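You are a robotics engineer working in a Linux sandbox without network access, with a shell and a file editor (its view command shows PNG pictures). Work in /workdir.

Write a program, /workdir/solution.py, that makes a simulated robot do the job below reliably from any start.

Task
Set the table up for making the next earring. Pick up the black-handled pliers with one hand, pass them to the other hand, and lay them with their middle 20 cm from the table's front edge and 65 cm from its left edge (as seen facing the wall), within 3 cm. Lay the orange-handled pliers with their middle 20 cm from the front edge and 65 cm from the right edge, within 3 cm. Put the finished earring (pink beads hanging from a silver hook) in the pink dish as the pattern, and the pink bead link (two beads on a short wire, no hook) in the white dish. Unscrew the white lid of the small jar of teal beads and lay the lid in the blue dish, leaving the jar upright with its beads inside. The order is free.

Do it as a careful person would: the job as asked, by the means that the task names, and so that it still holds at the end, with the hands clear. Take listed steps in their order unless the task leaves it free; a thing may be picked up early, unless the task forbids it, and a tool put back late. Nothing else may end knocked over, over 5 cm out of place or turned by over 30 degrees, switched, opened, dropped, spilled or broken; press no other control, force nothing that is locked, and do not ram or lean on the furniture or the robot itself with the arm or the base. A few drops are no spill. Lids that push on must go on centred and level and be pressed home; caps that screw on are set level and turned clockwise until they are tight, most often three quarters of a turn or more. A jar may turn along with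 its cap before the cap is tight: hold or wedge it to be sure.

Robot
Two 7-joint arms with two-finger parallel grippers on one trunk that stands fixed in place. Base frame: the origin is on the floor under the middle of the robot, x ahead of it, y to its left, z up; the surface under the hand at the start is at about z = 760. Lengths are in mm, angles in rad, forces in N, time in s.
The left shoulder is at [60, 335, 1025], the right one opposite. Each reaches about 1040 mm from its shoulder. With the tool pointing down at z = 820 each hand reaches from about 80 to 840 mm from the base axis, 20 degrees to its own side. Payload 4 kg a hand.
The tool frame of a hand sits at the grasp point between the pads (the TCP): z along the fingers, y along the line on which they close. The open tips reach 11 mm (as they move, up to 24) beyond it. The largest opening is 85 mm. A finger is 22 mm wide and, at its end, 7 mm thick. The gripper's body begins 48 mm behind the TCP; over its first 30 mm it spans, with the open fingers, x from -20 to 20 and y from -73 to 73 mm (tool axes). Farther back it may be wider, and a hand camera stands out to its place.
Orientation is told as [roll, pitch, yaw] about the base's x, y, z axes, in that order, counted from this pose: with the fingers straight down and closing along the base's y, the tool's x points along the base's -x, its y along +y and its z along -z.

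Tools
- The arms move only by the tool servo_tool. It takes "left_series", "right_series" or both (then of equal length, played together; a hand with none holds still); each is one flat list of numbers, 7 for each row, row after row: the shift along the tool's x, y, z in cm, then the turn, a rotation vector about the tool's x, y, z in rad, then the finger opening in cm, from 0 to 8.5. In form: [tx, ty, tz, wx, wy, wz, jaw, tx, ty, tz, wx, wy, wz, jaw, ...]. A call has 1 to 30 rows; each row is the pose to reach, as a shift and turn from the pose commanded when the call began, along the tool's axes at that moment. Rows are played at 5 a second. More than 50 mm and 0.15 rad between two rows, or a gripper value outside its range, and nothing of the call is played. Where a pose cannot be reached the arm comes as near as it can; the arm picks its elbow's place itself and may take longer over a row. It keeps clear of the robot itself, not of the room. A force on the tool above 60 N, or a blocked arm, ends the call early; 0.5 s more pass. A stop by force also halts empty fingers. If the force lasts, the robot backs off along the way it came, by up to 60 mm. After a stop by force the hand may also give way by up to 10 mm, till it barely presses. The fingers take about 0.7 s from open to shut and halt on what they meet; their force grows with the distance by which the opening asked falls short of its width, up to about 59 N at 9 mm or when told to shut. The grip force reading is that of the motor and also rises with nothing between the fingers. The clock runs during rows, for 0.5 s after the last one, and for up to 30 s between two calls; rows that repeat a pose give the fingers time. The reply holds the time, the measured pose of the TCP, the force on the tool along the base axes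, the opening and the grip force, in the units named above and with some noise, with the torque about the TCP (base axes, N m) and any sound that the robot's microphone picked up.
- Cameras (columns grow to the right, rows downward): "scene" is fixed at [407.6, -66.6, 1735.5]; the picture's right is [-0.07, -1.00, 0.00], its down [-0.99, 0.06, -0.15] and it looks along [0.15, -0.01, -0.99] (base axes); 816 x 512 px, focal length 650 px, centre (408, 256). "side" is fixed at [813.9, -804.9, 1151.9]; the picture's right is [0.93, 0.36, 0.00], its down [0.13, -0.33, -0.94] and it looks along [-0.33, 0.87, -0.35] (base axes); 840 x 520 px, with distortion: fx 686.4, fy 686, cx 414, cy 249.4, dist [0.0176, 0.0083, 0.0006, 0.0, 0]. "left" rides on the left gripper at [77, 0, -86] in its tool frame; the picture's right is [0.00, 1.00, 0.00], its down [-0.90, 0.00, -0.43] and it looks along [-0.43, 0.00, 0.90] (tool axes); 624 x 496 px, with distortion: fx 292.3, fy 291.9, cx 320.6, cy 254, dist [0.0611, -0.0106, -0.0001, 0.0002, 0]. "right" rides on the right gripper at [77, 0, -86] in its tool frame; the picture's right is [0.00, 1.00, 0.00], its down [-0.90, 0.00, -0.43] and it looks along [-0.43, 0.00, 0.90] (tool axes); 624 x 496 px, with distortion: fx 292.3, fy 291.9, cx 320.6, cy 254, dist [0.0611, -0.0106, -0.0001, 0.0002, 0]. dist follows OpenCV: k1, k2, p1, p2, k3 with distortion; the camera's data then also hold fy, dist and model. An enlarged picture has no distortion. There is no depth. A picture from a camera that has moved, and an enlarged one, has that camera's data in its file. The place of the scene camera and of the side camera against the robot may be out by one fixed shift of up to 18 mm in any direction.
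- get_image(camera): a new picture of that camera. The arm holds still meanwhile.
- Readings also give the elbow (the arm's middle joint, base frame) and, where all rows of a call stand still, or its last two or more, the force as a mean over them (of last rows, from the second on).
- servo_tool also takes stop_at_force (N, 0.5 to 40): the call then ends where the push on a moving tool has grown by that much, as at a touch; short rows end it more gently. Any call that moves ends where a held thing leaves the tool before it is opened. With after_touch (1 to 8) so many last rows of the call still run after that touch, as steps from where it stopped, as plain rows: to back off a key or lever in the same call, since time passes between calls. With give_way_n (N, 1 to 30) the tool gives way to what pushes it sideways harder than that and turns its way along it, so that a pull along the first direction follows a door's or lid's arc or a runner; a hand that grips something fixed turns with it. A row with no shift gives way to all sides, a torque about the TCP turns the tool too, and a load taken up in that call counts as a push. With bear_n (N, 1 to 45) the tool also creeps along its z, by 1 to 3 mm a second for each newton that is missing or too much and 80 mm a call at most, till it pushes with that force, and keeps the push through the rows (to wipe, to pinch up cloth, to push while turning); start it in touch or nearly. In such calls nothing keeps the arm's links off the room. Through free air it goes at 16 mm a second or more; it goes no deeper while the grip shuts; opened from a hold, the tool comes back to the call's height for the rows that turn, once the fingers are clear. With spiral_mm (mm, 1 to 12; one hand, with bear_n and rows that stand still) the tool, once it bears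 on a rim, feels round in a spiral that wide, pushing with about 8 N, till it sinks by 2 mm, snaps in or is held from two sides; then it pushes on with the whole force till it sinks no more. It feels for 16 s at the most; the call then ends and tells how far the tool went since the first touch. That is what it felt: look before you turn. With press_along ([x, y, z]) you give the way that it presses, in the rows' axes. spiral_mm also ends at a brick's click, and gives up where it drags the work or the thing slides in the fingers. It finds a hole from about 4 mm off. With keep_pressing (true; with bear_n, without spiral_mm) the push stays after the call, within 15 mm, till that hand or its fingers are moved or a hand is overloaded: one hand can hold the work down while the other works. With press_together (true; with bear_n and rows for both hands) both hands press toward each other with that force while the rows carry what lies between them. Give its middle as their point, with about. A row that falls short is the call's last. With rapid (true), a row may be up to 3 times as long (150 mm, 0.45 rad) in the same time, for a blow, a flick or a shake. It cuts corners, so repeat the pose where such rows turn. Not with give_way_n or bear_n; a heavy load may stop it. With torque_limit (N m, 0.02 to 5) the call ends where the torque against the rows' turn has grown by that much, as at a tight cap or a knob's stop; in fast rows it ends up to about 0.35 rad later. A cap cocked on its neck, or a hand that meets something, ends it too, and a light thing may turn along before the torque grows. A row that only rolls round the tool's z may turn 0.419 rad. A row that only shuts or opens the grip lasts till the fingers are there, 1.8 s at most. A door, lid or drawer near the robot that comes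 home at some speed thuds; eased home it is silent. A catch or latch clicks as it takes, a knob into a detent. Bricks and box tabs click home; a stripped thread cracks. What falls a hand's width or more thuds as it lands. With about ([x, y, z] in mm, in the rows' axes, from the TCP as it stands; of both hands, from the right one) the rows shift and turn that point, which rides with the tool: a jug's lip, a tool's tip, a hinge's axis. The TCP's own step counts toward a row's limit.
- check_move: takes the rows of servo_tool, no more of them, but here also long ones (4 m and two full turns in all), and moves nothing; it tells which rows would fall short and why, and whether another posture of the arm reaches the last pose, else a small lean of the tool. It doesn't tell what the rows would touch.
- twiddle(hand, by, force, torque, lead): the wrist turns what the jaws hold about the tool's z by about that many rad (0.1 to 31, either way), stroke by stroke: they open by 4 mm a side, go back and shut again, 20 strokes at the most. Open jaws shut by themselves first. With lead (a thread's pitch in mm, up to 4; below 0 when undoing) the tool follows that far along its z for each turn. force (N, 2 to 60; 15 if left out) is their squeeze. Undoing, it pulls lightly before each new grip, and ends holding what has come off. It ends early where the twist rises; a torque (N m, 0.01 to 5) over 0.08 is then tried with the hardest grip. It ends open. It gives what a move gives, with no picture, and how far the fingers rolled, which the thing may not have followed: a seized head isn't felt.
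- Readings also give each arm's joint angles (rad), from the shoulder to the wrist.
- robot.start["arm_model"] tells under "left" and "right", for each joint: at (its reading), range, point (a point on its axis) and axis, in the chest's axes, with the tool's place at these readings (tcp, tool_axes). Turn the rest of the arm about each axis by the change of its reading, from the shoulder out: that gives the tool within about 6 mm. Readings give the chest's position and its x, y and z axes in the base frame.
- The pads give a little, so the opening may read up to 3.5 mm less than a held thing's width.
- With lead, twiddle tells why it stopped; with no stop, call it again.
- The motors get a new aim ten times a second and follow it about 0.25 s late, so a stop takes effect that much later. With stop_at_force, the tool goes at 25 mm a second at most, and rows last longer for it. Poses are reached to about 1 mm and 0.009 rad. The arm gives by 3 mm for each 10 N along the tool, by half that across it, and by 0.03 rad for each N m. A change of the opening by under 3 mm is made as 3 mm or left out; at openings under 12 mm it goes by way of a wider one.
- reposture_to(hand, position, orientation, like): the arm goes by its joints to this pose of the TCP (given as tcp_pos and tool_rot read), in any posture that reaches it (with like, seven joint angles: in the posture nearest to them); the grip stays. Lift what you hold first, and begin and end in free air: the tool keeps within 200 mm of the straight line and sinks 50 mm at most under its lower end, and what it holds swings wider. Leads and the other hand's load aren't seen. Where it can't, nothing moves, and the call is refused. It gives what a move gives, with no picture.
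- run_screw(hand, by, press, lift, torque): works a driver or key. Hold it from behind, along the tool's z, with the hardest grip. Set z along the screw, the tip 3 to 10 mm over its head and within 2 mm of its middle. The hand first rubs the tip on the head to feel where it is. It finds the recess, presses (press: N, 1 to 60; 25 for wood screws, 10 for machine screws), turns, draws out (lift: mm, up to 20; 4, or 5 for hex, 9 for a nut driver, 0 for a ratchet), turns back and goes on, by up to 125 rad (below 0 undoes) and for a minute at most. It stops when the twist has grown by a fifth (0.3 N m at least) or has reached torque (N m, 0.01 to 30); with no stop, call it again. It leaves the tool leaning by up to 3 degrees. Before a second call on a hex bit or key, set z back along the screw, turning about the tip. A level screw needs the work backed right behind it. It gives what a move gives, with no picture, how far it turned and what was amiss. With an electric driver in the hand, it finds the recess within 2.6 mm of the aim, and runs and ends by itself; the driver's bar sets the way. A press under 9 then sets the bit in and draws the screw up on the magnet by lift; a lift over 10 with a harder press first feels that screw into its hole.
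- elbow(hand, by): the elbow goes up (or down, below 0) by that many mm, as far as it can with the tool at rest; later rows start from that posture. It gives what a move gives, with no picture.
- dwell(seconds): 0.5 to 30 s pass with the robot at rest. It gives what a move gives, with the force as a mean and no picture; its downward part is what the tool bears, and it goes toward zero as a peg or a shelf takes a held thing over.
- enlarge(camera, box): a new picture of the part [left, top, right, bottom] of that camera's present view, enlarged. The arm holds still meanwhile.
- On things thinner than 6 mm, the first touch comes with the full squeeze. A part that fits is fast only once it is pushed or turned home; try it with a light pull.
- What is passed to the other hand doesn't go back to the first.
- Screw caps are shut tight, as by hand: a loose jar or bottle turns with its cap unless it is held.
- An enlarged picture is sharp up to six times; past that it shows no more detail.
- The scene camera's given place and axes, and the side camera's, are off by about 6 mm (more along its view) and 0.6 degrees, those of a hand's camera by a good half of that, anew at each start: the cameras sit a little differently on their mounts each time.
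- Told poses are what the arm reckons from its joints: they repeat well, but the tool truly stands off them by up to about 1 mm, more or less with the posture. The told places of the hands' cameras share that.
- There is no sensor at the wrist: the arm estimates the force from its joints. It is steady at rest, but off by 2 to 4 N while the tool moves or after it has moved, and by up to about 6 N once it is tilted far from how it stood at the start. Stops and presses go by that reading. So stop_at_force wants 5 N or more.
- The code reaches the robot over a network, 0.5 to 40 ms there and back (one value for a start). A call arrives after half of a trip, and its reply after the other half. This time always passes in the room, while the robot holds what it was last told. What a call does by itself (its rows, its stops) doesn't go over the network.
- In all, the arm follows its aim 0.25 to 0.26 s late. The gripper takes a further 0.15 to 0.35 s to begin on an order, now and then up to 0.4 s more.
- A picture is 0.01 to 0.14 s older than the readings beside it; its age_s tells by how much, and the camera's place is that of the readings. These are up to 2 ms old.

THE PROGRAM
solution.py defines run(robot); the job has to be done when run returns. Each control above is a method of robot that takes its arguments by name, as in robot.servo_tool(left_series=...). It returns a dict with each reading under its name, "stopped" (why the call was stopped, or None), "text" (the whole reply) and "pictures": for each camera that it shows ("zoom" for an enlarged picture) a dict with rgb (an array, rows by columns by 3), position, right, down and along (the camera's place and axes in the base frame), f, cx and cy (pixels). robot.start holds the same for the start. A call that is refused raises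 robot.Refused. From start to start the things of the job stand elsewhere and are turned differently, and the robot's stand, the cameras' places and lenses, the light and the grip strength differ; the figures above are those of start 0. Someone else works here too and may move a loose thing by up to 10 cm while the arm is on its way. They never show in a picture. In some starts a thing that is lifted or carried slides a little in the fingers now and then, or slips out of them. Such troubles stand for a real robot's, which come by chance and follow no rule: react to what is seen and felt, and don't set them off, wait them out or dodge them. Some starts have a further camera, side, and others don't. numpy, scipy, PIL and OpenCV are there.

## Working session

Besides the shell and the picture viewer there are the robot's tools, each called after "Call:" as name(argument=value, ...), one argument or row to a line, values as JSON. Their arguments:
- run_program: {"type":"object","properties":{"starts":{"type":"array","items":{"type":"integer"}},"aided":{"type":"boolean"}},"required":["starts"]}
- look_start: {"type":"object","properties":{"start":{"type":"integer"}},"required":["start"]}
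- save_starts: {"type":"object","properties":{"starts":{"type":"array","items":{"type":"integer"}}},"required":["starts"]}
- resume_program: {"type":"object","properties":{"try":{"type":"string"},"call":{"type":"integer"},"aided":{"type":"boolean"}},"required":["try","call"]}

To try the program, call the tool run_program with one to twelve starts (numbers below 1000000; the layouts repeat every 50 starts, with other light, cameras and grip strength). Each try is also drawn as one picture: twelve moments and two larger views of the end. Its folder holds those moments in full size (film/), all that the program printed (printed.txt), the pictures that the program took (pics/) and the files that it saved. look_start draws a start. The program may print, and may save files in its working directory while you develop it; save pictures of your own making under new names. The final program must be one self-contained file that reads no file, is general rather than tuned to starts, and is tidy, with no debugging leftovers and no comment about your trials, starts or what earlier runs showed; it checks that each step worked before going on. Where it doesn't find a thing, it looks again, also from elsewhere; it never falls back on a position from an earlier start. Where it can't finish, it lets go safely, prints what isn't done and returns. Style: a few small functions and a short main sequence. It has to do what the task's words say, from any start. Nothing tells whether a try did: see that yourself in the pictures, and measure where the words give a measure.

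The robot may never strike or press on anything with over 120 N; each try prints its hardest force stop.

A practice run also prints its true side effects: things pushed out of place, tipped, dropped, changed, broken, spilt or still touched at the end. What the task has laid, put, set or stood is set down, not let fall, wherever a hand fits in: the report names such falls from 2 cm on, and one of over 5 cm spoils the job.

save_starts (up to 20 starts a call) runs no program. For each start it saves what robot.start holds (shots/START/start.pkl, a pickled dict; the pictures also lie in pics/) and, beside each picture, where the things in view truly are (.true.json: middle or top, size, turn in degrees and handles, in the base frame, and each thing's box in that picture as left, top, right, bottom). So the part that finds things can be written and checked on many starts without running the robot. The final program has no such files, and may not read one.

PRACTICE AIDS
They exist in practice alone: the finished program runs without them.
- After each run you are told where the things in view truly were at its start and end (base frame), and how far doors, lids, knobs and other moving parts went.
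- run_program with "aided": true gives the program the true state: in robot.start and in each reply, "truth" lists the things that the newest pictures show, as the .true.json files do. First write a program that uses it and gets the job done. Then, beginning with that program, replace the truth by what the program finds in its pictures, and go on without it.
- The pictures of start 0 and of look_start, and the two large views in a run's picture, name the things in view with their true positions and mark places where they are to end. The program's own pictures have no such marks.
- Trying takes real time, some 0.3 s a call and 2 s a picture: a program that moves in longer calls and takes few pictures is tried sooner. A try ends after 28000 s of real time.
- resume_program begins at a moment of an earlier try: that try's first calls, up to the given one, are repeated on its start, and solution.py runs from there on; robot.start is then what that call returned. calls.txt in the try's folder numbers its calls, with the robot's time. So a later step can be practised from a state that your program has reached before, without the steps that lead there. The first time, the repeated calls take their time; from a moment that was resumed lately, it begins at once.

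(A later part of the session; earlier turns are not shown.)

Call:
run_program(
  starts=[120,151,262,373,424,528,631,733,809,919,1002,1126],
)

```text
start 120: the program ran to its end; ended at 1027 s after 758 calls; force stops 0; side effects: none; picture: runs/020_start120/film.png
truly, at the start (base frame, mm): flat-nose pliers middle [739.0, 36.0, 765.0], turned -90.0 degrees; work table top [650.0, 100.0, 760.0], turned -90.0 degrees; round-nose pliers middle [615.0, 27.0, 766.0], turned -90.0 degrees; bead earring middle [753.0, 129.0, 761.0], turned 129.0 degrees; sorting dish middle [556.0, -224.0, 772.0], turned 9.0 degrees; bead link middle [694.0, 196.0, 763.0], turned 114.0 degrees; sorting dish middle [396.0, -144.0, 772.0], turned -104.0 degrees; teal bead jar middle [480.0, -140.0, 789.0], turned -90.0 degrees; sorting dish middle [518.0, -12.0, 772.0], turned 102.0 degrees; jar lid middle [480.0, -140.0, 815.0], turned -90.0 degrees; brass bangle middle [620.0, -320.0, 762.0], turned -90.0 degrees; steel bangle middle [650.0, -235.0, 762.0], turned -90.0 degrees; sponge middle [580.0, -430.0, 776.0]; ear hook middle [605.0, 176.0, 761.0], turned -29.0 degrees; gift box lid middle [770.0, -260.0, 781.0], turned -90.0 degrees; round-nose pliers handle middle [589.0, 23.0, 766.0], turned to -0.0 degrees (shut 0.0, open 15.0)
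truly, at the end (base frame, mm): flat-nose pliers middle [453.0, 211.0, 765.0], turned 81.0 degrees; work table top [650.0, 100.0, 760.0], turned -90.0 degrees; round-nose pliers middle [449.0, 9.0, 766.0], turned -114.0 degrees; bead earring middle [544.0, -221.0, 765.0], turned 128.0 degrees; sorting dish middle [556.0, -224.0, 772.0], turned 9.0 degrees; bead link middle [389.0, -143.0, 767.0], turned 28.0 degrees; sorting dish middle [393.0, -142.0, 772.0], turned -103.0 degrees; teal bead jar middle [482.0, -142.0, 789.0], turned -91.0 degrees; sorting dish middle [518.0, -12.0, 772.0], turned 102.0 degrees; kitchen scale tare button middle [524.0, 665.0, 779.0], slid to -0.0 (shut 0.0, open 2.0); water jug middle [630.0, -575.0, 832.0], turned -70.0 degrees; sponge middle [580.0, -430.0, 776.0]; kitchen scale middle [610.0, 720.0, 769.0], turned -90.0 degrees; brass bangle middle [620.0, -320.0, 762.0], turned -90.0 degrees; bead drop middle [554.0, -227.0, 767.0], turned to -124.7 degrees (shut -125.0, open 125.0); jar lid middle [482.0, -142.0, 815.0], turned -91.0 degrees
truly, parts that move: round-nose pliers handle turns from 0 (shut) to 15 (open) degrees: -0 at the start, -0 to -0 on the way, -0 at the end; kitchen scale tare button slides from 0 (shut) to 2 (open) mm: -0 at the start, -0 to -0 on the way, -0 at the end; bead drop turns from -125 (shut) to 125 (open) degrees: -101.7 at the start, -125 to -101.7 on the way, -124.7 at the end; flat-nose pliers handle turns from 0 (shut) to 24 (open) degrees: -0 at the start, -0 to 0.2 on the way, -0 at the end; pin end turns from 0 (shut) to 85 (open) degrees: -0 at the start, -0 to -0 on the way, -0 at the end
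trouble: the hand fell short
trouble: a pose is out of reach
trouble: a pose is out of reach
trouble: a pose is out of reach
trouble: a pose is out of reach
trouble: a pose is out of reach
trouble: a pose is out of reach
trouble: a pose is out of reach
trouble: a pose is out of reach
trouble: a pose is out of reach
trouble: a pose is out of reach
trouble: a pose is out of reach
trouble: a pose is out of reach
trouble: a pose is out of reach
Not done: unscrew the lid and lay it in the blue dish

start 151: the program ran to its end; ended at 445 s after 362 calls; force stops 0; side effects: none; picture: runs/020_start151/film.png
truly, at the start (base frame, mm): flat-nose pliers middle [739.0, 86.0, 765.0], turned -90.0 degrees; work table top [650.0, 150.0, 760.0], turned -90.0 degrees; round-nose pliers middle [658.0, 74.0, 766.0], turned -90.0 degrees; sorting dish middle [521.0, -198.0, 772.0], turned 88.0 degrees; sorting dish middle [573.0, -14.0, 772.0], turned 175.0 degrees; teal bead jar middle [480.0, -90.0, 789.0], turned -90.0 degrees; sorting dish middle [435.0, 249.0, 772.0], turned -96.0 degrees; jar lid middle [480.0, -90.0, 815.0], turned -90.0 degrees; steel bangle middle [650.0, -185.0, 762.0], turned -90.0 degrees; brass bangle middle [620.0, -270.0, 762.0], turned -90.0 degrees; round-nose pliers handle middle [632.0, 70.0, 766.0], turned to -0.0 degrees (shut 0.0, open 15.0); sponge middle [580.0, -380.0, 776.0]
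truly, at the end (base frame, mm): flat-nose pliers middle [457.0, 269.0, 765.0], turned 127.0 degrees; work table top [650.0, 150.0, 760.0], turned -90.0 degrees; round-nose pliers middle [454.0, 45.0, 766.0], turned -101.0 degrees; bead earring middle [523.0, -199.0, 765.0], turned 9.0 degrees; sorting dish middle [521.0, -198.0, 772.0], turned 88.0 degrees; bead link middle [572.0, -18.0, 767.0], turned 61.0 degrees; sorting dish middle [573.0, -15.0, 772.0], turned 177.0 degrees; teal bead jar middle [481.0, -93.0, 789.0], turned -90.0 degrees; sorting dish middle [394.0, 234.0, 772.0], turned -99.0 degrees; water jug middle [630.0, -525.0, 832.0], turned -70.0 degrees; kitchen scale tare button middle [524.0, 715.0, 779.0], slid to -0.0 (shut 0.0, open 2.0); sponge middle [580.0, -380.0, 776.0]; kitchen scale middle [610.0, 770.0, 769.0], turned -90.0 degrees; bead drop middle [521.0, -216.0, 767.0], turned to -7.3 degrees (shut -125.0, open 125.0); brass bangle middle [620.0, -270.0, 762.0], turned -90.0 degrees; cleaner start key middle [786.0, -416.0, 802.0], slid to -0.0 (shut 0.0, open 2.0)
truly, parts that move: round-nose pliers handle turns from 0 (shut) to 15 (open) degrees: -0 at the start, -0 to -0 on the way, -0 at the end; kitchen scale tare button slides from 0 (shut) to 2 (open) mm: -0 at the start, -0 to -0 on the way, -0 at the end; cleaner time key slides from 0 (shut) to 2 (open) mm: -0 at the start, -0 to -0 on the way, -0 at the end; cleaner start key slides from 0 (shut) to 2 (open) mm: -0 at the start, -0 to -0 on the way, -0 at the end; flat-nose pliers handle turns from 0 (shut) to 24 (open) degrees: -0 at the start, -0 to -0 on the way, -0 at the end; bead drop turns from -125 (shut) to 125 (open) degrees: -101.7 at the start, -101.7 to -7.3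 on the way, -7.3 at the end
trouble: stopped in row 6 (right hand): the held thing left the tool;
trouble: stopped in row 4 (right hand): the held thing left the tool;

start 262: the program ran to its end; ended at 434 s after 347 calls; force stops 0; side effects: none; picture: runs/020_start262/film.png
truly, at the start (base frame, mm): flat-nose pliers middle [789.0, -14.0, 765.0], turned -90.0 degrees; work table top [700.0, 50.0, 760.0], turned -90.0 degrees; round-nose pliers middle [644.0, -42.0, 766.0], turned -90.0 degrees; sorting dish middle [760.0, -210.0, 772.0], turned -90.0 degrees; bead link middle [744.0, 146.0, 763.0], turned 114.0 degrees; sorting dish middle [473.0, -290.0, 772.0], turned 64.0 degrees; teal bead jar middle [530.0, -190.0, 789.0], turned -90.0 degrees; sorting dish middle [387.0, 133.0, 772.0], turned -70.0 degrees; jar lid middle [530.0, -190.0, 815.0], turned -90.0 degrees; brass bangle middle [670.0, -370.0, 762.0], turned -90.0 degrees; sponge middle [630.0, -480.0, 776.0]; steel bangle middle [700.0, -285.0, 762.0], turned -90.0 degrees; bead drop middle [594.0, 55.0, 763.0], turned to -101.7 degrees (shut -125.0, open 125.0); water jug middle [680.0, -625.0, 832.0], turned -70.0 degrees; gift box lid middle [820.0, -310.0, 781.0], turned -90.0 degrees; ear hook middle [671.0, 70.0, 761.0], turned 9.0 degrees
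truly, at the end (base frame, mm): flat-nose pliers middle [499.0, 159.0, 765.0], turned 95.0 degrees; work table top [700.0, 50.0, 760.0], turned -90.0 degrees; round-nose pliers middle [506.0, -51.0, 766.0], turned -115.0 degrees; bead earring middle [752.0, -214.0, 765.0], turned 154.0 degrees; sorting dish middle [760.0, -210.0, 772.0], turned -90.0 degrees; bead link middle [474.0, -290.0, 767.0], turned 44.0 degrees; sorting dish middle [473.0, -290.0, 772.0], turned 64.0 degrees; teal bead jar middle [531.0, -190.0, 789.0], turned -77.0 degrees; sorting dish middle [387.0, 133.0, 772.0], turned -70.0 degrees; kitchen scale tare button middle [574.0, 615.0, 779.0], slid to -0.0 (shut 0.0, open 2.0); sponge middle [630.0, -480.0, 776.0]; water jug middle [680.0, -625.0, 832.0], turned -70.0 degrees; kitchen scale middle [660.0, 670.0, 769.0], turned -90.0 degrees; brass bangle middle [670.0, -370.0, 762.0], turned -90.0 degrees; steel bangle middle [700.0, -285.0, 762.0], turned -90.0 degrees
truly, parts that move: bead drop turns from -125 (shut) to 125 (open) degrees: -101.7 at the start, -125 to -100.5 on the way, -122.4 at the end; kitchen scale tare button slides from 0 (shut) to 2 (open) mm: -0 at the start, -0 to -0 on the way, -0 at the end; round-nose pliers handle turns from 0 (shut) to 15 (open) degrees: -0 at the start, -0 to -0 on the way, -0 at the end; cleaner time key slides from 0 (shut) to 2 (open) mm: -0 at the start, -0 to -0 on the way, -0 at the end; cleaner start key slides from 0 (shut) to 2 (open) mm: -0 at the start, -0 to -0 on the way, -0 at the end; flat-nose pliers handle turns from 0 (shut) to 24 (open) degrees: -0 at the start, -0 to -0 on the way, -0 at the end; pin end turns from 0 (shut) to 85 (open) degrees: -0 at the start, -0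 to -0 on the way, -0 at the end
trouble: a pose is out of reach

start 373: the program ran to its end; ended at 405 s after 334 calls; force stops 0; side effects: none; picture: runs/020_start373/film.png
truly, at the start (base frame, mm): flat-nose pliers middle [789.0, 36.0, 765.0], turned -90.0 degrees; work table top [700.0, 100.0, 760.0], turned -90.0 degrees; round-nose pliers middle [635.0, 24.0, 766.0], turned -90.0 degrees; sorting dish middle [760.0, -160.0, 772.0], turned -90.0 degrees; bead link middle [744.0, 196.0, 763.0], turned 114.0 degrees; sorting dish middle [618.0, -133.0, 772.0], turned -173.0 degrees; teal bead jar middle [530.0, -140.0, 789.0], turned -90.0 degrees; sorting dish middle [514.0, 90.0, 772.0], turned 93.0 degrees; jar lid middle [530.0, -140.0, 815.0], turned -90.0 degrees; round-nose pliers handle middle [609.0, 20.0, 766.0], turned to -0.0 degrees (shut 0.0, open 15.0); steel bangle middle [700.0, -235.0, 762.0], turned -90.0 degrees; ear hook middle [643.0, 255.0, 761.0], turned -35.0 degrees; ear hook middle [655.0, 176.0, 761.0], turned -29.0 degrees; head pin middle [618.0, 314.0, 761.0], turned 160.0 degrees; head pin middle [622.0, 314.0, 761.0], turned 164.0 degrees; head pin middle [626.0, 313.0, 761.0], turned 169.0 degrees
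truly, at the end (base frame, mm): flat-nose pliers middle [495.0, 209.0, 765.0], turned 111.0 degrees; work table top [700.0, 100.0, 760.0], turned -90.0 degrees; round-nose pliers middle [504.0, -4.0, 766.0], turned -144.0 degrees; sorting dish middle [760.0, -160.0, 772.0], turned -90.0 degrees; bead link middle [616.0, -134.0, 767.0], turned 43.0 degrees; sorting dish middle [618.0, -133.0, 772.0], turned -173.0 degrees; teal bead jar middle [532.0, -138.0, 789.0], turned -88.0 degrees; sorting dish middle [522.0, 91.0, 772.0], turned 98.0 degrees; sponge middle [630.0, -430.0, 776.0]; water jug middle [680.0, -575.0, 832.0], turned -70.0 degrees; brass bangle middle [670.0, -320.0, 762.0], turned -90.0 degrees; head pin middle [618.0, 314.0, 761.0], turned 160.0 degrees; head pin middle [622.0, 314.0, 761.0], turned 164.0 degrees; head pin middle [626.0, 313.0, 761.0], turned 169.0 degrees; head pin middle [635.0, 316.0, 761.0], turned 178.0 degrees; head pin middle [639.0, 313.0, 761.0], turned -178.0 degrees
truly, parts that move: round-nose pliers handle turns from 0 (shut) to 15 (open) degrees: -0 at the start, -0 to -0 on the way, -0 at the end; kitchen scale tare button slides from 0 (shut) to 2 (open) mm: -0 at the start, -0 to -0 on the way, -0 at the end; cleaner start key slides from 0 (shut) to 2 (open) mm: -0 at the start, -0 to -0 on the way, -0 at the end; flat-nose pliers handle turns from 0 (shut) to 24 (open) degrees: -0 at the start, -0 to -0 on the way, -0 at the end; bead drop turns from -125 (shut) to 125 (open) degrees: -101.7 at the start, -125 to -101.7 on the way, -123.6 at the end; pin end turns from 0 (shut) to 85 (open) degrees: -0 at the start, -0 to -0 on the way, -0 at the end
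trouble: stopped in row 4 (right hand): the held thing left the tool;
trouble: stopped in row 11 (left hand): the held thing left the tool;

start 424: the program ran to its end; ended at 389 s after 308 calls; force stops 0; side effects: none; picture: runs/020_start424/film.png
truly, at the start (base frame, mm): flat-nose pliers middle [839.0, -14.0, 765.0], turned -90.0 degrees; work table top [750.0, 50.0, 760.0], turned -90.0 degrees; round-nose pliers middle [738.0, -22.0, 766.0], turned -90.0 degrees; bead earring middle [650.0, -121.0, 761.0], turned 127.0 degrees; sorting dish middle [729.0, -191.0, 772.0], turned -23.0 degrees; bead link middle [794.0, 146.0, 763.0], turned 114.0 degrees; sorting dish middle [605.0, -321.0, 772.0], turned 142.0 degrees; teal bead jar middle [580.0, -190.0, 789.0], turned -90.0 degrees; sorting dish middle [556.0, 175.0, 772.0], turned 113.0 degrees; jar lid middle [580.0, -190.0, 815.0], turned -90.0 degrees; round-nose pliers handle middle [712.0, -26.0, 766.0], turned to -0.0 degrees (shut 0.0, open 15.0); bead drop middle [663.0, -126.0, 763.0], turned to -101.7 degrees (shut -125.0, open 125.0); flat-nose pliers handle middle [834.0, 25.0, 764.0], turned to -0.0 degrees (shut 0.0, open 24.0)
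truly, at the end (base frame, mm): flat-nose pliers middle [544.0, 127.0, 765.0], turned -99.0 degrees; work table top [750.0, 50.0, 760.0], turned -90.0 degrees; round-nose pliers middle [557.0, -53.0, 766.0], turned -118.0 degrees; bead earring middle [719.0, -190.0, 765.0], turned 146.0 degrees; sorting dish middle [729.0, -191.0, 772.0], turned -23.0 degrees; bead link middle [603.0, -322.0, 767.0], turned 49.0 degrees; sorting dish middle [605.0, -321.0, 772.0], turned 142.0 degrees; teal bead jar middle [579.0, -188.0, 789.0], turned -90.0 degrees; sorting dish middle [566.0, 211.0, 772.0], turned 116.0 degrees; kitchen scale tare button middle [624.0, 615.0, 779.0], slid to -0.0 (shut 0.0, open 2.0); sponge middle [680.0, -480.0, 776.0]; water jug middle [730.0, -625.0, 832.0], turned -70.0 degrees; kitchen scale middle [710.0, 670.0, 769.0], turned -90.0 degrees; brass bangle middle [720.0, -370.0, 762.0], turned -90.0 degrees
truly, parts that move: round-nose pliers handle turns from 0 (shut) to 15 (open) degrees: -0 at the start, -0 to -0 on the way, -0 at the end; bead drop turns from -125 (shut) to 125 (open) degrees: -101.7 at the start, -125 to -101.7 on the way, -124.1 at the end; flat-nose pliers handle turns from 0 (shut) to 24 (open) degrees: -0 at the start, -0 to -0 on the way, -0 at the end; kitchen scale tare button slides from 0 (shut) to 2 (open) mm: -0 at the start, -0 to -0 on the way, -0 at the end; cleaner start key slides from 0 (shut) to 2 (open) mm: -0 at the start, -0 to -0 on the way, -0 at the end; pin end turns from 0 (shut) to 85 (open) degrees: -0 at the start, -0 to -0 on the way, -0 at the end; pin end turns from 0 (shut) to 85 (open) degrees: 0 at the start, 0 to 0 on the way, 0 at the end; pin end turns from 0 (shut) to 85 (open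) degrees: 0 at the start, 0 to 0 on the way, 0 at the end

start 528: the program ran to its end; ended at 352 s after 287 calls; force stops 0; side effects: none; picture: runs/020_start528/film.png
truly, at the start (base frame, mm): flat-nose pliers middle [739.0, 36.0, 765.0], turned -90.0 degrees; work table top [650.0, 100.0, 760.0], turned -90.0 degrees; round-nose pliers middle [551.0, 30.0, 766.0], turned -90.0 degrees; bead earring middle [520.0, 287.0, 761.0], turned 109.0 degrees; sorting dish middle [698.0, -376.0, 772.0], turned -94.0 degrees; bead link middle [694.0, 196.0, 763.0], turned 114.0 degrees; sorting dish middle [638.0, -25.0, 772.0], turned -1.0 degrees; teal bead jar middle [480.0, -140.0, 789.0], turned -90.0 degrees; sorting dish middle [291.0, 140.0, 772.0], turned 157.0 degrees; jar lid middle [480.0, -140.0, 815.0], turned -90.0 degrees; bead drop middle [531.0, 278.0, 763.0], turned to -101.7 degrees (shut -125.0, open 125.0); ear hook middle [593.0, 255.0, 761.0], turned -35.0 degrees; head pin middle [568.0, 314.0, 761.0], turned 160.0 degrees; head pin middle [572.0, 314.0, 761.0], turned 164.0 degrees; head pin middle [576.0, 313.0, 761.0], turned 169.0 degrees; brass bangle middle [620.0, -320.0, 762.0], turned -90.0 degrees
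truly, at the end (base frame, mm): flat-nose pliers middle [451.0, 214.0, 765.0], turned 79.0 degrees; work table top [650.0, 100.0, 760.0], turned -90.0 degrees; round-nose pliers middle [458.0, 0.0, 766.0], turned -116.0 degrees; bead earring middle [702.0, -369.0, 765.0], turned 23.0 degrees; sorting dish middle [698.0, -376.0, 772.0], turned -94.0 degrees; bead link middle [638.0, -24.0, 767.0], turned 45.0 degrees; sorting dish middle [638.0, -25.0, 772.0], turned -1.0 degrees; teal bead jar middle [481.0, -138.0, 789.0], turned -90.0 degrees; sorting dish middle [292.0, 141.0, 772.0], turned 157.0 degrees; kitchen scale tare button middle [524.0, 665.0, 779.0], slid to -0.0 (shut 0.0, open 2.0); water jug middle [630.0, -575.0, 832.0], turned -70.0 degrees; sponge middle [580.0, -430.0, 776.0]; kitchen scale middle [610.0, 720.0, 769.0], turned -90.0 degrees; brass bangle middle [620.0, -320.0, 762.0], turned -90.0 degrees; bead drop middle [693.0, -377.0, 767.0], turned to -124.1 degrees (shut -125.0, open 125.0); head pin middle [568.0, 314.0, 761.0], turned 160.0 degrees
truly, parts that move: bead drop turns from -125 (shut) to 125 (open) degrees: -101.7 at the start, -125 to -101.7 on the way, -124.1 at the end; kitchen scale tare button slides from 0 (shut) to 2 (open) mm: -0 at the start, -0 to -0 on the way, -0 at the end; round-nose pliers handle turns from 0 (shut) to 15 (open) degrees: -0 at the start, -0 to -0 on the way, -0 at the end; pin end turns from 0 (shut) to 85 (open) degrees: -0 at the start, -0 to -0 on the way, -0 at the end; pin end turns from 0 (shut) to 85 (open) degrees: -0 at the start, -0 to -0 on the way, -0 at the end; pin end turns from 0 (shut) to 85 (open) degrees: -0 at the start, -0 to -0 on the way, -0 at the end; hook eye turns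 from 0 (shut) to 70 (open) degrees: -0 at the start, -0 to -0 on the way, -0 at the end; pin end turns from 0 (shut) to 85 (open) degrees: -0 at the start, -0 to -0 on the way, -0 at the end

start 631: the program ran to its end; ended at 380 s after 290 calls; force stops 0; side effects: none; picture: runs/020_start631/film.png
truly, at the start (base frame, mm): flat-nose pliers middle [839.0, -14.0, 765.0], turned -90.0 degrees; work table top [750.0, 50.0, 760.0], turned -90.0 degrees; round-nose pliers middle [751.0, -39.0, 766.0], turned -90.0 degrees; sorting dish middle [810.0, -210.0, 772.0], turned -90.0 degrees; bead link middle [794.0, 146.0, 763.0], turned 114.0 degrees; sorting dish middle [545.0, -370.0, 772.0], turned 19.0 degrees; teal bead jar middle [580.0, -190.0, 789.0], turned -90.0 degrees; sorting dish middle [473.0, 87.0, 772.0], turned 43.0 degrees; jar lid middle [580.0, -190.0, 815.0], turned -90.0 degrees; round-nose pliers handle middle [725.0, -43.0, 766.0], turned to -0.0 degrees (shut 0.0, open 15.0); flat-nose pliers handle middle [834.0, 25.0, 764.0], turned to -0.0 degrees (shut 0.0, open 24.0); bead drop middle [873.0, 78.0, 763.0], turned to -101.7 degrees (shut -125.0, open 125.0)
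truly, at the end (base frame, mm): flat-nose pliers middle [558.0, 160.0, 765.0], turned 50.0 degrees; work table top [750.0, 50.0, 760.0], turned -90.0 degrees; round-nose pliers middle [558.0, -53.0, 766.0], turned -118.0 degrees; sorting dish middle [810.0, -210.0, 772.0], turned -90.0 degrees; bead link middle [544.0, -368.0, 767.0], turned 26.0 degrees; sorting dish middle [545.0, -370.0, 772.0], turned 19.0 degrees; teal bead jar middle [578.0, -189.0, 789.0], turned -89.0 degrees; sorting dish middle [471.0, 87.0, 772.0], turned 43.0 degrees; kitchen scale tare button middle [624.0, 615.0, 779.0], slid to -0.0 (shut 0.0, open 2.0); sponge middle [680.0, -480.0, 776.0]; water jug middle [730.0, -625.0, 832.0], turned -70.0 degrees; kitchen scale middle [710.0, 670.0, 769.0], turned -90.0 degrees; brass bangle middle [720.0, -370.0, 762.0], turned -90.0 degrees
truly, parts that move: round-nose pliers handle turns from 0 (shut) to 15 (open) degrees: -0 at the start, -0 to -0 on the way, -0 at the end; flat-nose pliers handle turns from 0 (shut) to 24 (open) degrees: -0 at the start, -0 to -0 on the way, -0 at the end; bead drop turns from -125 (shut) to 125 (open) degrees: -101.7 at the start, -125 to -101.1 on the way, -124.9 at the end; kitchen scale tare button slides from 0 (shut) to 2 (open) mm: -0 at the start, -0 to -0 on the way, -0 at the end; cleaner time key slides from 0 (shut) to 2 (open) mm: -0 at the start, -0 to -0 on the way, -0 at the end; pin end turns from 0 (shut) to 85 (open) degrees: 0 at the start, 0 to 0 on the way, 0 at the end; pin end turns from 0 (shut) to 85 (open) degrees: 0 at the start, 0 to 0 on the way, 0 at the end; pin end turns from 0 (shut) to 85 (open) degrees: 0 at the start, 0 to 0 on the way, 0 at the end

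start 733: the program ran to its end; ended at 372 s after 308 calls; force stops 0; side effects: none; picture: runs/020_start733/film.png
truly, at the start (base frame, mm): flat-nose pliers middle [839.0, 86.0, 765.0], turned -90.0 degrees; work table top [750.0, 150.0, 760.0], turned -90.0 degrees; round-nose pliers middle [710.0, 52.0, 766.0], turned -90.0 degrees; sorting dish middle [810.0, -110.0, 772.0], turned -90.0 degrees; bead link middle [794.0, 246.0, 763.0], turned 114.0 degrees; sorting dish middle [700.0, -100.0, 772.0], turned -90.0 degrees; teal bead jar middle [580.0, -90.0, 789.0], turned -90.0 degrees; sorting dish middle [463.0, 162.0, 772.0], turned -92.0 degrees; bead drop middle [627.0, 259.0, 763.0], turned to -101.7 degrees (shut -125.0, open 125.0); jar lid middle [580.0, -90.0, 815.0], turned -90.0 degrees; round-nose pliers handle middle [684.0, 48.0, 766.0], turned to -0.0 degrees (shut 0.0, open 15.0)
truly, at the end (base frame, mm): flat-nose pliers middle [555.0, 263.0, 765.0], turned 65.0 degrees; work table top [750.0, 150.0, 760.0], turned -90.0 degrees; round-nose pliers middle [556.0, 48.0, 766.0], turned -116.0 degrees; sorting dish middle [806.0, -106.0, 772.0], turned -92.0 degrees; bead link middle [704.0, -96.0, 767.0], turned 41.0 degrees; sorting dish middle [700.0, -100.0, 772.0], turned -90.0 degrees; teal bead jar middle [582.0, -92.0, 789.0], turned -75.0 degrees; sorting dish middle [461.0, 162.0, 772.0], turned -92.0 degrees; kitchen scale tare button middle [624.0, 715.0, 779.0], slid to -0.0 (shut 0.0, open 2.0); water jug middle [730.0, -525.0, 832.0], turned -70.0 degrees; sponge middle [680.0, -380.0, 776.0]; kitchen scale middle [710.0, 770.0, 769.0], turned -90.0 degrees; brass bangle middle [720.0, -270.0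, 762.0], turned -90.0 degrees
truly, parts that move: bead drop turns from -125 (shut) to 125 (open) degrees: -101.7 at the start, -125 to -99 on the way, -116.7 at the end; round-nose pliers handle turns from 0 (shut) to 15 (open) degrees: -0 at the start, -0 to -0 on the way, -0 at the end; kitchen scale tare button slides from 0 (shut) to 2 (open) mm: -0 at the start, -0 to -0 on the way, -0 at the end; cleaner start key slides from 0 (shut) to 2 (open) mm: -0 at the start, -0 to -0 on the way, -0 at the end; flat-nose pliers handle turns from 0 (shut) to 24 (open) degrees: -0 at the start, -0 to -0 on the way, -0 at the end; phone side button slides from 0 (shut) to 1 (open) mm: -0 at the start, -0 to -0 on the way, -0 at the end; pin end turns from 0 (shut) to 85 (open) degrees: 0 at the start, 0 to 0 on the way, 0 at the end
trouble: stopped in row 4 (right hand): the held thing left the tool;

start 809: the program ran to its end; ended at 511 s after 421 calls; force stops 0; side effects: none; picture: runs/020_start809/film.png
truly, at the start (base frame, mm): flat-nose pliers middle [839.0, -14.0, 765.0], turned -90.0 degrees; work table top [750.0, 50.0, 760.0], turned -90.0 degrees; round-nose pliers middle [672.0, -70.0, 766.0], turned -90.0 degrees; sorting dish middle [810.0, -210.0, 772.0], turned -90.0 degrees; bead link middle [794.0, 146.0, 763.0], turned 114.0 degrees; sorting dish middle [547.0, -295.0, 772.0], turned -176.0 degrees; teal bead jar middle [580.0, -190.0, 789.0], turned -90.0 degrees; sorting dish middle [396.0, -24.0, 772.0], turned 101.0 degrees; jar lid middle [580.0, -190.0, 815.0], turned -90.0 degrees; ear hook middle [705.0, 126.0, 761.0], turned -29.0 degrees; ear hook middle [693.0, 205.0, 761.0], turned -35.0 degrees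; ear hook middle [721.0, 100.0, 761.0], turned -5.0 degrees; ear hook middle [720.0, 95.0, 761.0], turned -92.0 degrees; head pin middle [681.0, 263.0, 761.0], turned 174.0 degrees; head pin middle [685.0, 266.0, 761.0], turned 178.0 degrees; head pin middle [689.0, 263.0, 761.0], turned -178.0 degrees
truly, at the end (base frame, mm): flat-nose pliers middle [560.0, 160.0, 765.0], turned 49.0 degrees; work table top [750.0, 50.0, 760.0], turned -90.0 degrees; round-nose pliers middle [550.0, -44.0, 766.0], turned 22.0 degrees; sorting dish middle [810.0, -210.0, 772.0], turned -90.0 degrees; bead link middle [547.0, -294.0, 767.0], turned 52.0 degrees; sorting dish middle [547.0, -295.0, 772.0], turned -176.0 degrees; teal bead jar middle [579.0, -185.0, 789.0], turned -75.0 degrees; sorting dish middle [395.0, -22.0, 772.0], turned 102.0 degrees; kitchen scale tare button middle [624.0, 615.0, 779.0], slid to -0.0 (shut 0.0, open 2.0); sponge middle [680.0, -480.0, 776.0]; water jug middle [730.0, -625.0, 832.0], turned -70.0 degrees; kitchen scale middle [710.0, 670.0, 769.0], turned -90.0 degrees; brass bangle middle [720.0, -370.0, 762.0], turned -90.0 degrees
truly, parts that move: kitchen scale tare button slides from 0 (shut) to 2 (open) mm: -0 at the start, -0 to -0 on the way, -0 at the end; round-nose pliers handle turns from 0 (shut) to 15 (open) degrees: -0 at the start, -0 to -0 on the way, -0 at the end; cleaner start key slides from 0 (shut) to 2 (open) mm: -0 at the start, -0 to -0 on the way, -0 at the end; hook eye turns from 0 (shut) to 70 (open) degrees: -0 at the start, -0 to -0 on the way, -0 at the end; hook eye turns from 0 (shut) to 70 (open) degrees: -0 at the start, -0 to -0 on the way, -0 at the end; hook eye turns from 0 (shut) to 70 (open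) degrees: -0 at the start, -0 to -0 on the way, -0 at the end; bead drop turns from -125 (shut) to 125 (open) degrees: -101.7 at the start, -125 to 0.9 on the way, -124.6 at the end; flat-nose pliers handle turns from 0 (shut) to 24 (open) degrees: -0 at the start, -0 to 0.2 on the way, -0 at the end
trouble: stopped in row 7 (left hand): the held thing left the tool; 
trouble: the fingers closed on nothing
trouble: the fingers closed on nothing
trouble: the fingers closed on nothing
trouble: the fingers closed on nothing
trouble: stopped in row 4 (left hand): the held thing left the tool;

start 919: the program ran to its end; ended at 431 s after 352 calls; force stops 0; side effects: none; picture: runs/020_start919/film.png
truly, at the start (base frame, mm): flat-nose pliers middle [739.0, 36.0, 765.0], turned -90.0 degrees; work table top [650.0, 100.0, 760.0], turned -90.0 degrees; round-nose pliers middle [570.0, -17.0, 766.0], turned -90.0 degrees; sorting dish middle [889.0, -283.0, 772.0], turned -7.0 degrees; bead link middle [694.0, 196.0, 763.0], turned 114.0 degrees; sorting dish middle [600.0, -150.0, 772.0], turned -90.0 degrees; teal bead jar middle [480.0, -140.0, 789.0], turned -90.0 degrees; sorting dish middle [469.0, 191.0, 772.0], turned 95.0 degrees; jar lid middle [480.0, -140.0, 815.0], turned -90.0 degrees; ear hook middle [593.0, 255.0, 761.0], turned -35.0 degrees; head pin middle [568.0, 314.0, 761.0], turned 160.0 degrees; head pin middle [572.0, 314.0, 761.0], turned 164.0 degrees; ear hook middle [605.0, 176.0, 761.0], turned -29.0 degrees; head pin middle [576.0, 313.0, 761.0], turned 169.0 degrees; head pin middle [581.0, 313.0, 761.0], turned 174.0 degrees; head pin middle [585.0, 316.0, 761.0], turned 178.0 degrees
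truly, at the end (base frame, mm): flat-nose pliers middle [434.0, 188.0, 765.0], turned -101.0 degrees; work table top [650.0, 100.0, 760.0], turned -90.0 degrees; round-nose pliers middle [457.0, -2.0, 766.0], turned -100.0 degrees; sorting dish middle [889.0, -283.0, 772.0], turned -7.0 degrees; bead link middle [601.0, -152.0, 767.0], turned 46.0 degrees; sorting dish middle [600.0, -150.0, 772.0], turned -90.0 degrees; teal bead jar middle [477.0, -135.0, 789.0], turned -90.0 degrees; sorting dish middle [484.0, 157.0, 772.0], turned 99.0 degrees; kitchen scale tare button middle [524.0, 665.0, 779.0], slid to -0.0 (shut 0.0, open 2.0); water jug middle [630.0, -575.0, 832.0], turned -70.0 degrees; sponge middle [580.0, -430.0, 776.0]; kitchen scale middle [610.0, 720.0, 769.0], turned -90.0 degrees; brass bangle middle [620.0, -320.0, 762.0], turned -90.0 degrees; head pin middle [568.0, 314.0, 761.0], turned 160.0 degrees; head pin middle [572.0, 314.0, 761.0], turned 164.0 degrees; head pin middle [576.0, 313.0, 761.0], turned 169.0 degrees
truly, parts that move: round-nose pliers handle turns from 0 (shut) to 15 (open) degrees: -0 at the start, -0 to -0 on the way, -0 at the end; kitchen scale tare button slides from 0 (shut) to 2 (open) mm: -0 at the start, -0 to -0 on the way, -0 at the end; cleaner start key slides from 0 (shut) to 2 (open) mm: -0 at the start, -0 to -0 on the way, -0 at the end; flat-nose pliers handle turns from 0 (shut) to 24 (open) degrees: -0 at the start, -0 to -0 on the way, -0 at the end; bead drop turns from -125 (shut) to 125 (open) degrees: -101.7 at the start, -125 to -101.7 on the way, -123.6 at the end; cleaner time key slides from 0 (shut) to 2 (open) mm: -0 at the start, -0 to -0 on the way, -0 at the end; cleaner lid turns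 from 0 (shut) to 100 (open) degrees: -0 at the start, -0 to -0 on the way, -0 at the end; pin end turns from 0 (shut) to 85 (open) degrees: -0 at the start, -0 to -0 on the way, -0 at the end
trouble: there is no room to lay it like this

start 1002: the program ran to its end; ended at 362 s after 288 calls; force stops 0; side effects: none; picture: runs/020_start1002/film.png
truly, at the start (base frame, mm): flat-nose pliers middle [739.0, -14.0, 765.0], turned -90.0 degrees; work table top [650.0, 50.0, 760.0], turned -90.0 degrees; round-nose pliers middle [557.0, -52.0, 766.0], turned -90.0 degrees; sorting dish middle [512.0, -313.0, 772.0], turned 108.0 degrees; bead link middle [694.0, 146.0, 763.0], turned 114.0 degrees; sorting dish middle [632.0, -64.0, 772.0], turned 172.0 degrees; teal bead jar middle [480.0, -190.0, 789.0], turned -90.0 degrees; sorting dish middle [524.0, 77.0, 772.0], turned 8.0 degrees; jar lid middle [480.0, -190.0, 815.0], turned -90.0 degrees; steel bangle middle [650.0, -285.0, 762.0], turned -90.0 degrees; brass bangle middle [620.0, -370.0, 762.0], turned -90.0 degrees; ear hook middle [605.0, 126.0, 761.0], turned -29.0 degrees; round-nose pliers handle middle [532.0, -55.0, 766.0], turned to -0.0 degrees (shut 0.0, open 15.0); ear hook middle [593.0, 205.0, 761.0], turned -35.0 degrees; sponge middle [580.0, -480.0, 776.0]; ear hook middle [621.0, 100.0, 761.0], turned -5.0 degrees
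truly, at the end (base frame, mm): flat-nose pliers middle [461.0, 145.0, 765.0], turned -39.0 degrees; work table top [650.0, 50.0, 760.0], turned -90.0 degrees; round-nose pliers middle [458.0, -51.0, 766.0], turned -88.0 degrees; bead earring middle [503.0, -316.0, 765.0], turned 167.0 degrees; sorting dish middle [512.0, -313.0, 772.0], turned 108.0 degrees; bead link middle [635.0, -65.0, 767.0], turned 43.0 degrees; sorting dish middle [632.0, -64.0, 772.0], turned 172.0 degrees; teal bead jar middle [482.0, -189.0, 789.0], turned -90.0 degrees; sorting dish middle [524.0, 77.0, 772.0], turned 8.0 degrees; kitchen scale tare button middle [524.0, 615.0, 779.0], slid to -0.0 (shut 0.0, open 2.0); sponge middle [580.0, -480.0, 776.0]; bead drop middle [515.0, -315.0, 767.0], turned to -124.3 degrees (shut -125.0, open 125.0); water jug middle [630.0, -625.0, 832.0], turned -70.0 degrees; kitchen scale middle [610.0, 670.0, 769.0], turned -90.0 degrees; brass bangle middle [620.0, -370.0, 762.0], turned -90.0 degrees; steel bangle middle [650.0, -285.0, 762.0], turned -90.0 degrees
truly, parts that move: round-nose pliers handle turns from 0 (shut) to 15 (open) degrees: -0 at the start, -0 to -0 on the way, -0 at the end; kitchen scale tare button slides from 0 (shut) to 2 (open) mm: -0 at the start, -0 to -0 on the way, -0 at the end; cleaner time key slides from 0 (shut) to 2 (open) mm: -0 at the start, -0 to -0 on the way, -0 at the end; cleaner start key slides from 0 (shut) to 2 (open) mm: -0 at the start, -0 to -0 on the way, -0 at the end; bead drop turns from -125 (shut) to 125 (open) degrees: -101.7 at the start, -125 to -100.8 on the way, -124.3 at the end; phone side button slides from 0 (shut) to 1 (open) mm: -0 at the start, -0 to -0 on the way, -0 at the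 end; pin end turns from 0 (shut) to 85 (open) degrees: -0 at the start, -0 to -0 on the way, -0 at the end; flat-nose pliers handle turns from 0 (shut) to 24 (open) degrees: -0 at the start, -0 to -0 on the way, -0 at the end

start 1126: the program ran to its end; ended at 354 s after 301 calls; force stops 0; side effects: none; picture: runs/020_start1126/film.png
truly, at the start (base frame, mm): flat-nose pliers middle [839.0, 36.0, 765.0], turned -90.0 degrees; work table top [750.0, 100.0, 760.0], turned -90.0 degrees; round-nose pliers middle [719.0, 23.0, 766.0], turned -90.0 degrees; sorting dish middle [810.0, -160.0, 772.0], turned -90.0 degrees; bead link middle [794.0, 196.0, 763.0], turned 114.0 degrees; sorting dish middle [700.0, -109.0, 772.0], turned 85.0 degrees; teal bead jar middle [580.0, -140.0, 789.0], turned -90.0 degrees; sorting dish middle [579.0, 0.0, 772.0], turned -141.0 degrees; jar lid middle [580.0, -140.0, 815.0], turned -90.0 degrees; brass bangle middle [720.0, -320.0, 762.0], turned -90.0 degrees; sponge middle [680.0, -430.0, 776.0]; steel bangle middle [750.0, -235.0, 762.0], turned -90.0 degrees; water jug middle [730.0, -575.0, 832.0], turned -70.0 degrees; round-nose pliers handle middle [693.0, 19.0, 766.0], turned to -0.0 degrees (shut 0.0, open 15.0); gift box lid middle [870.0, -260.0, 781.0], turned -90.0 degrees; bead drop middle [803.0, -79.0, 763.0], turned to -101.7 degrees (shut -125.0, open 125.0)
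truly, at the end (base frame, mm): flat-nose pliers middle [555.0, 209.0, 765.0], turned 65.0 degrees; work table top [750.0, 100.0, 760.0], turned -90.0 degrees; round-nose pliers middle [546.0, -13.0, 766.0], turned -127.0 degrees; sorting dish middle [810.0, -160.0, 772.0], turned -90.0 degrees; bead link middle [697.0, -112.0, 767.0], turned 51.0 degrees; sorting dish middle [700.0, -109.0, 772.0], turned 85.0 degrees; teal bead jar middle [580.0, -142.0, 789.0], turned -91.0 degrees; sorting dish middle [609.0, -23.0, 772.0], turned -139.0 degrees; sponge middle [680.0, -430.0, 776.0]; water jug middle [730.0, -575.0, 832.0], turned -70.0 degrees; brass bangle middle [720.0, -320.0, 762.0], turned -90.0 degrees; head pin middle [668.0, 314.0, 761.0], turned 160.0 degrees; head pin middle [672.0, 314.0, 761.0], turned 164.0 degrees
truly, parts that move: round-nose pliers handle turns from 0 (shut) to 15 (open) degrees: -0 at the start, -0 to -0 on the way, -0 at the end; bead drop turns from -125 (shut) to 125 (open) degrees: -101.7 at the start, -125 to -101.7 on the way, -124.6 at the end; kitchen scale tare button slides from 0 (shut) to 2 (open) mm: -0 at the start, -0 to -0 on the way, -0 at the end; cleaner start key slides from 0 (shut) to 2 (open) mm: -0 at the start, -0 to -0 on the way, -0 at the end; cleaner time key slides from 0 (shut) to 2 (open) mm: -0 at the start, -0 to -0 on the way, -0 at the end; pin end turns from 0 (shut) to 85 (open) degrees: -0 at the start, -0 to -0 on the way, -0 at the end; pin end turns from 0 (shut) to 85 (open) degrees: 0 at the start, 0 to 0 on the way, 0 at the end; pin end turns from 0 (shut) to 85 (open) degrees: 0 at the start, 0 to 0 on the way, 0 at the end
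```

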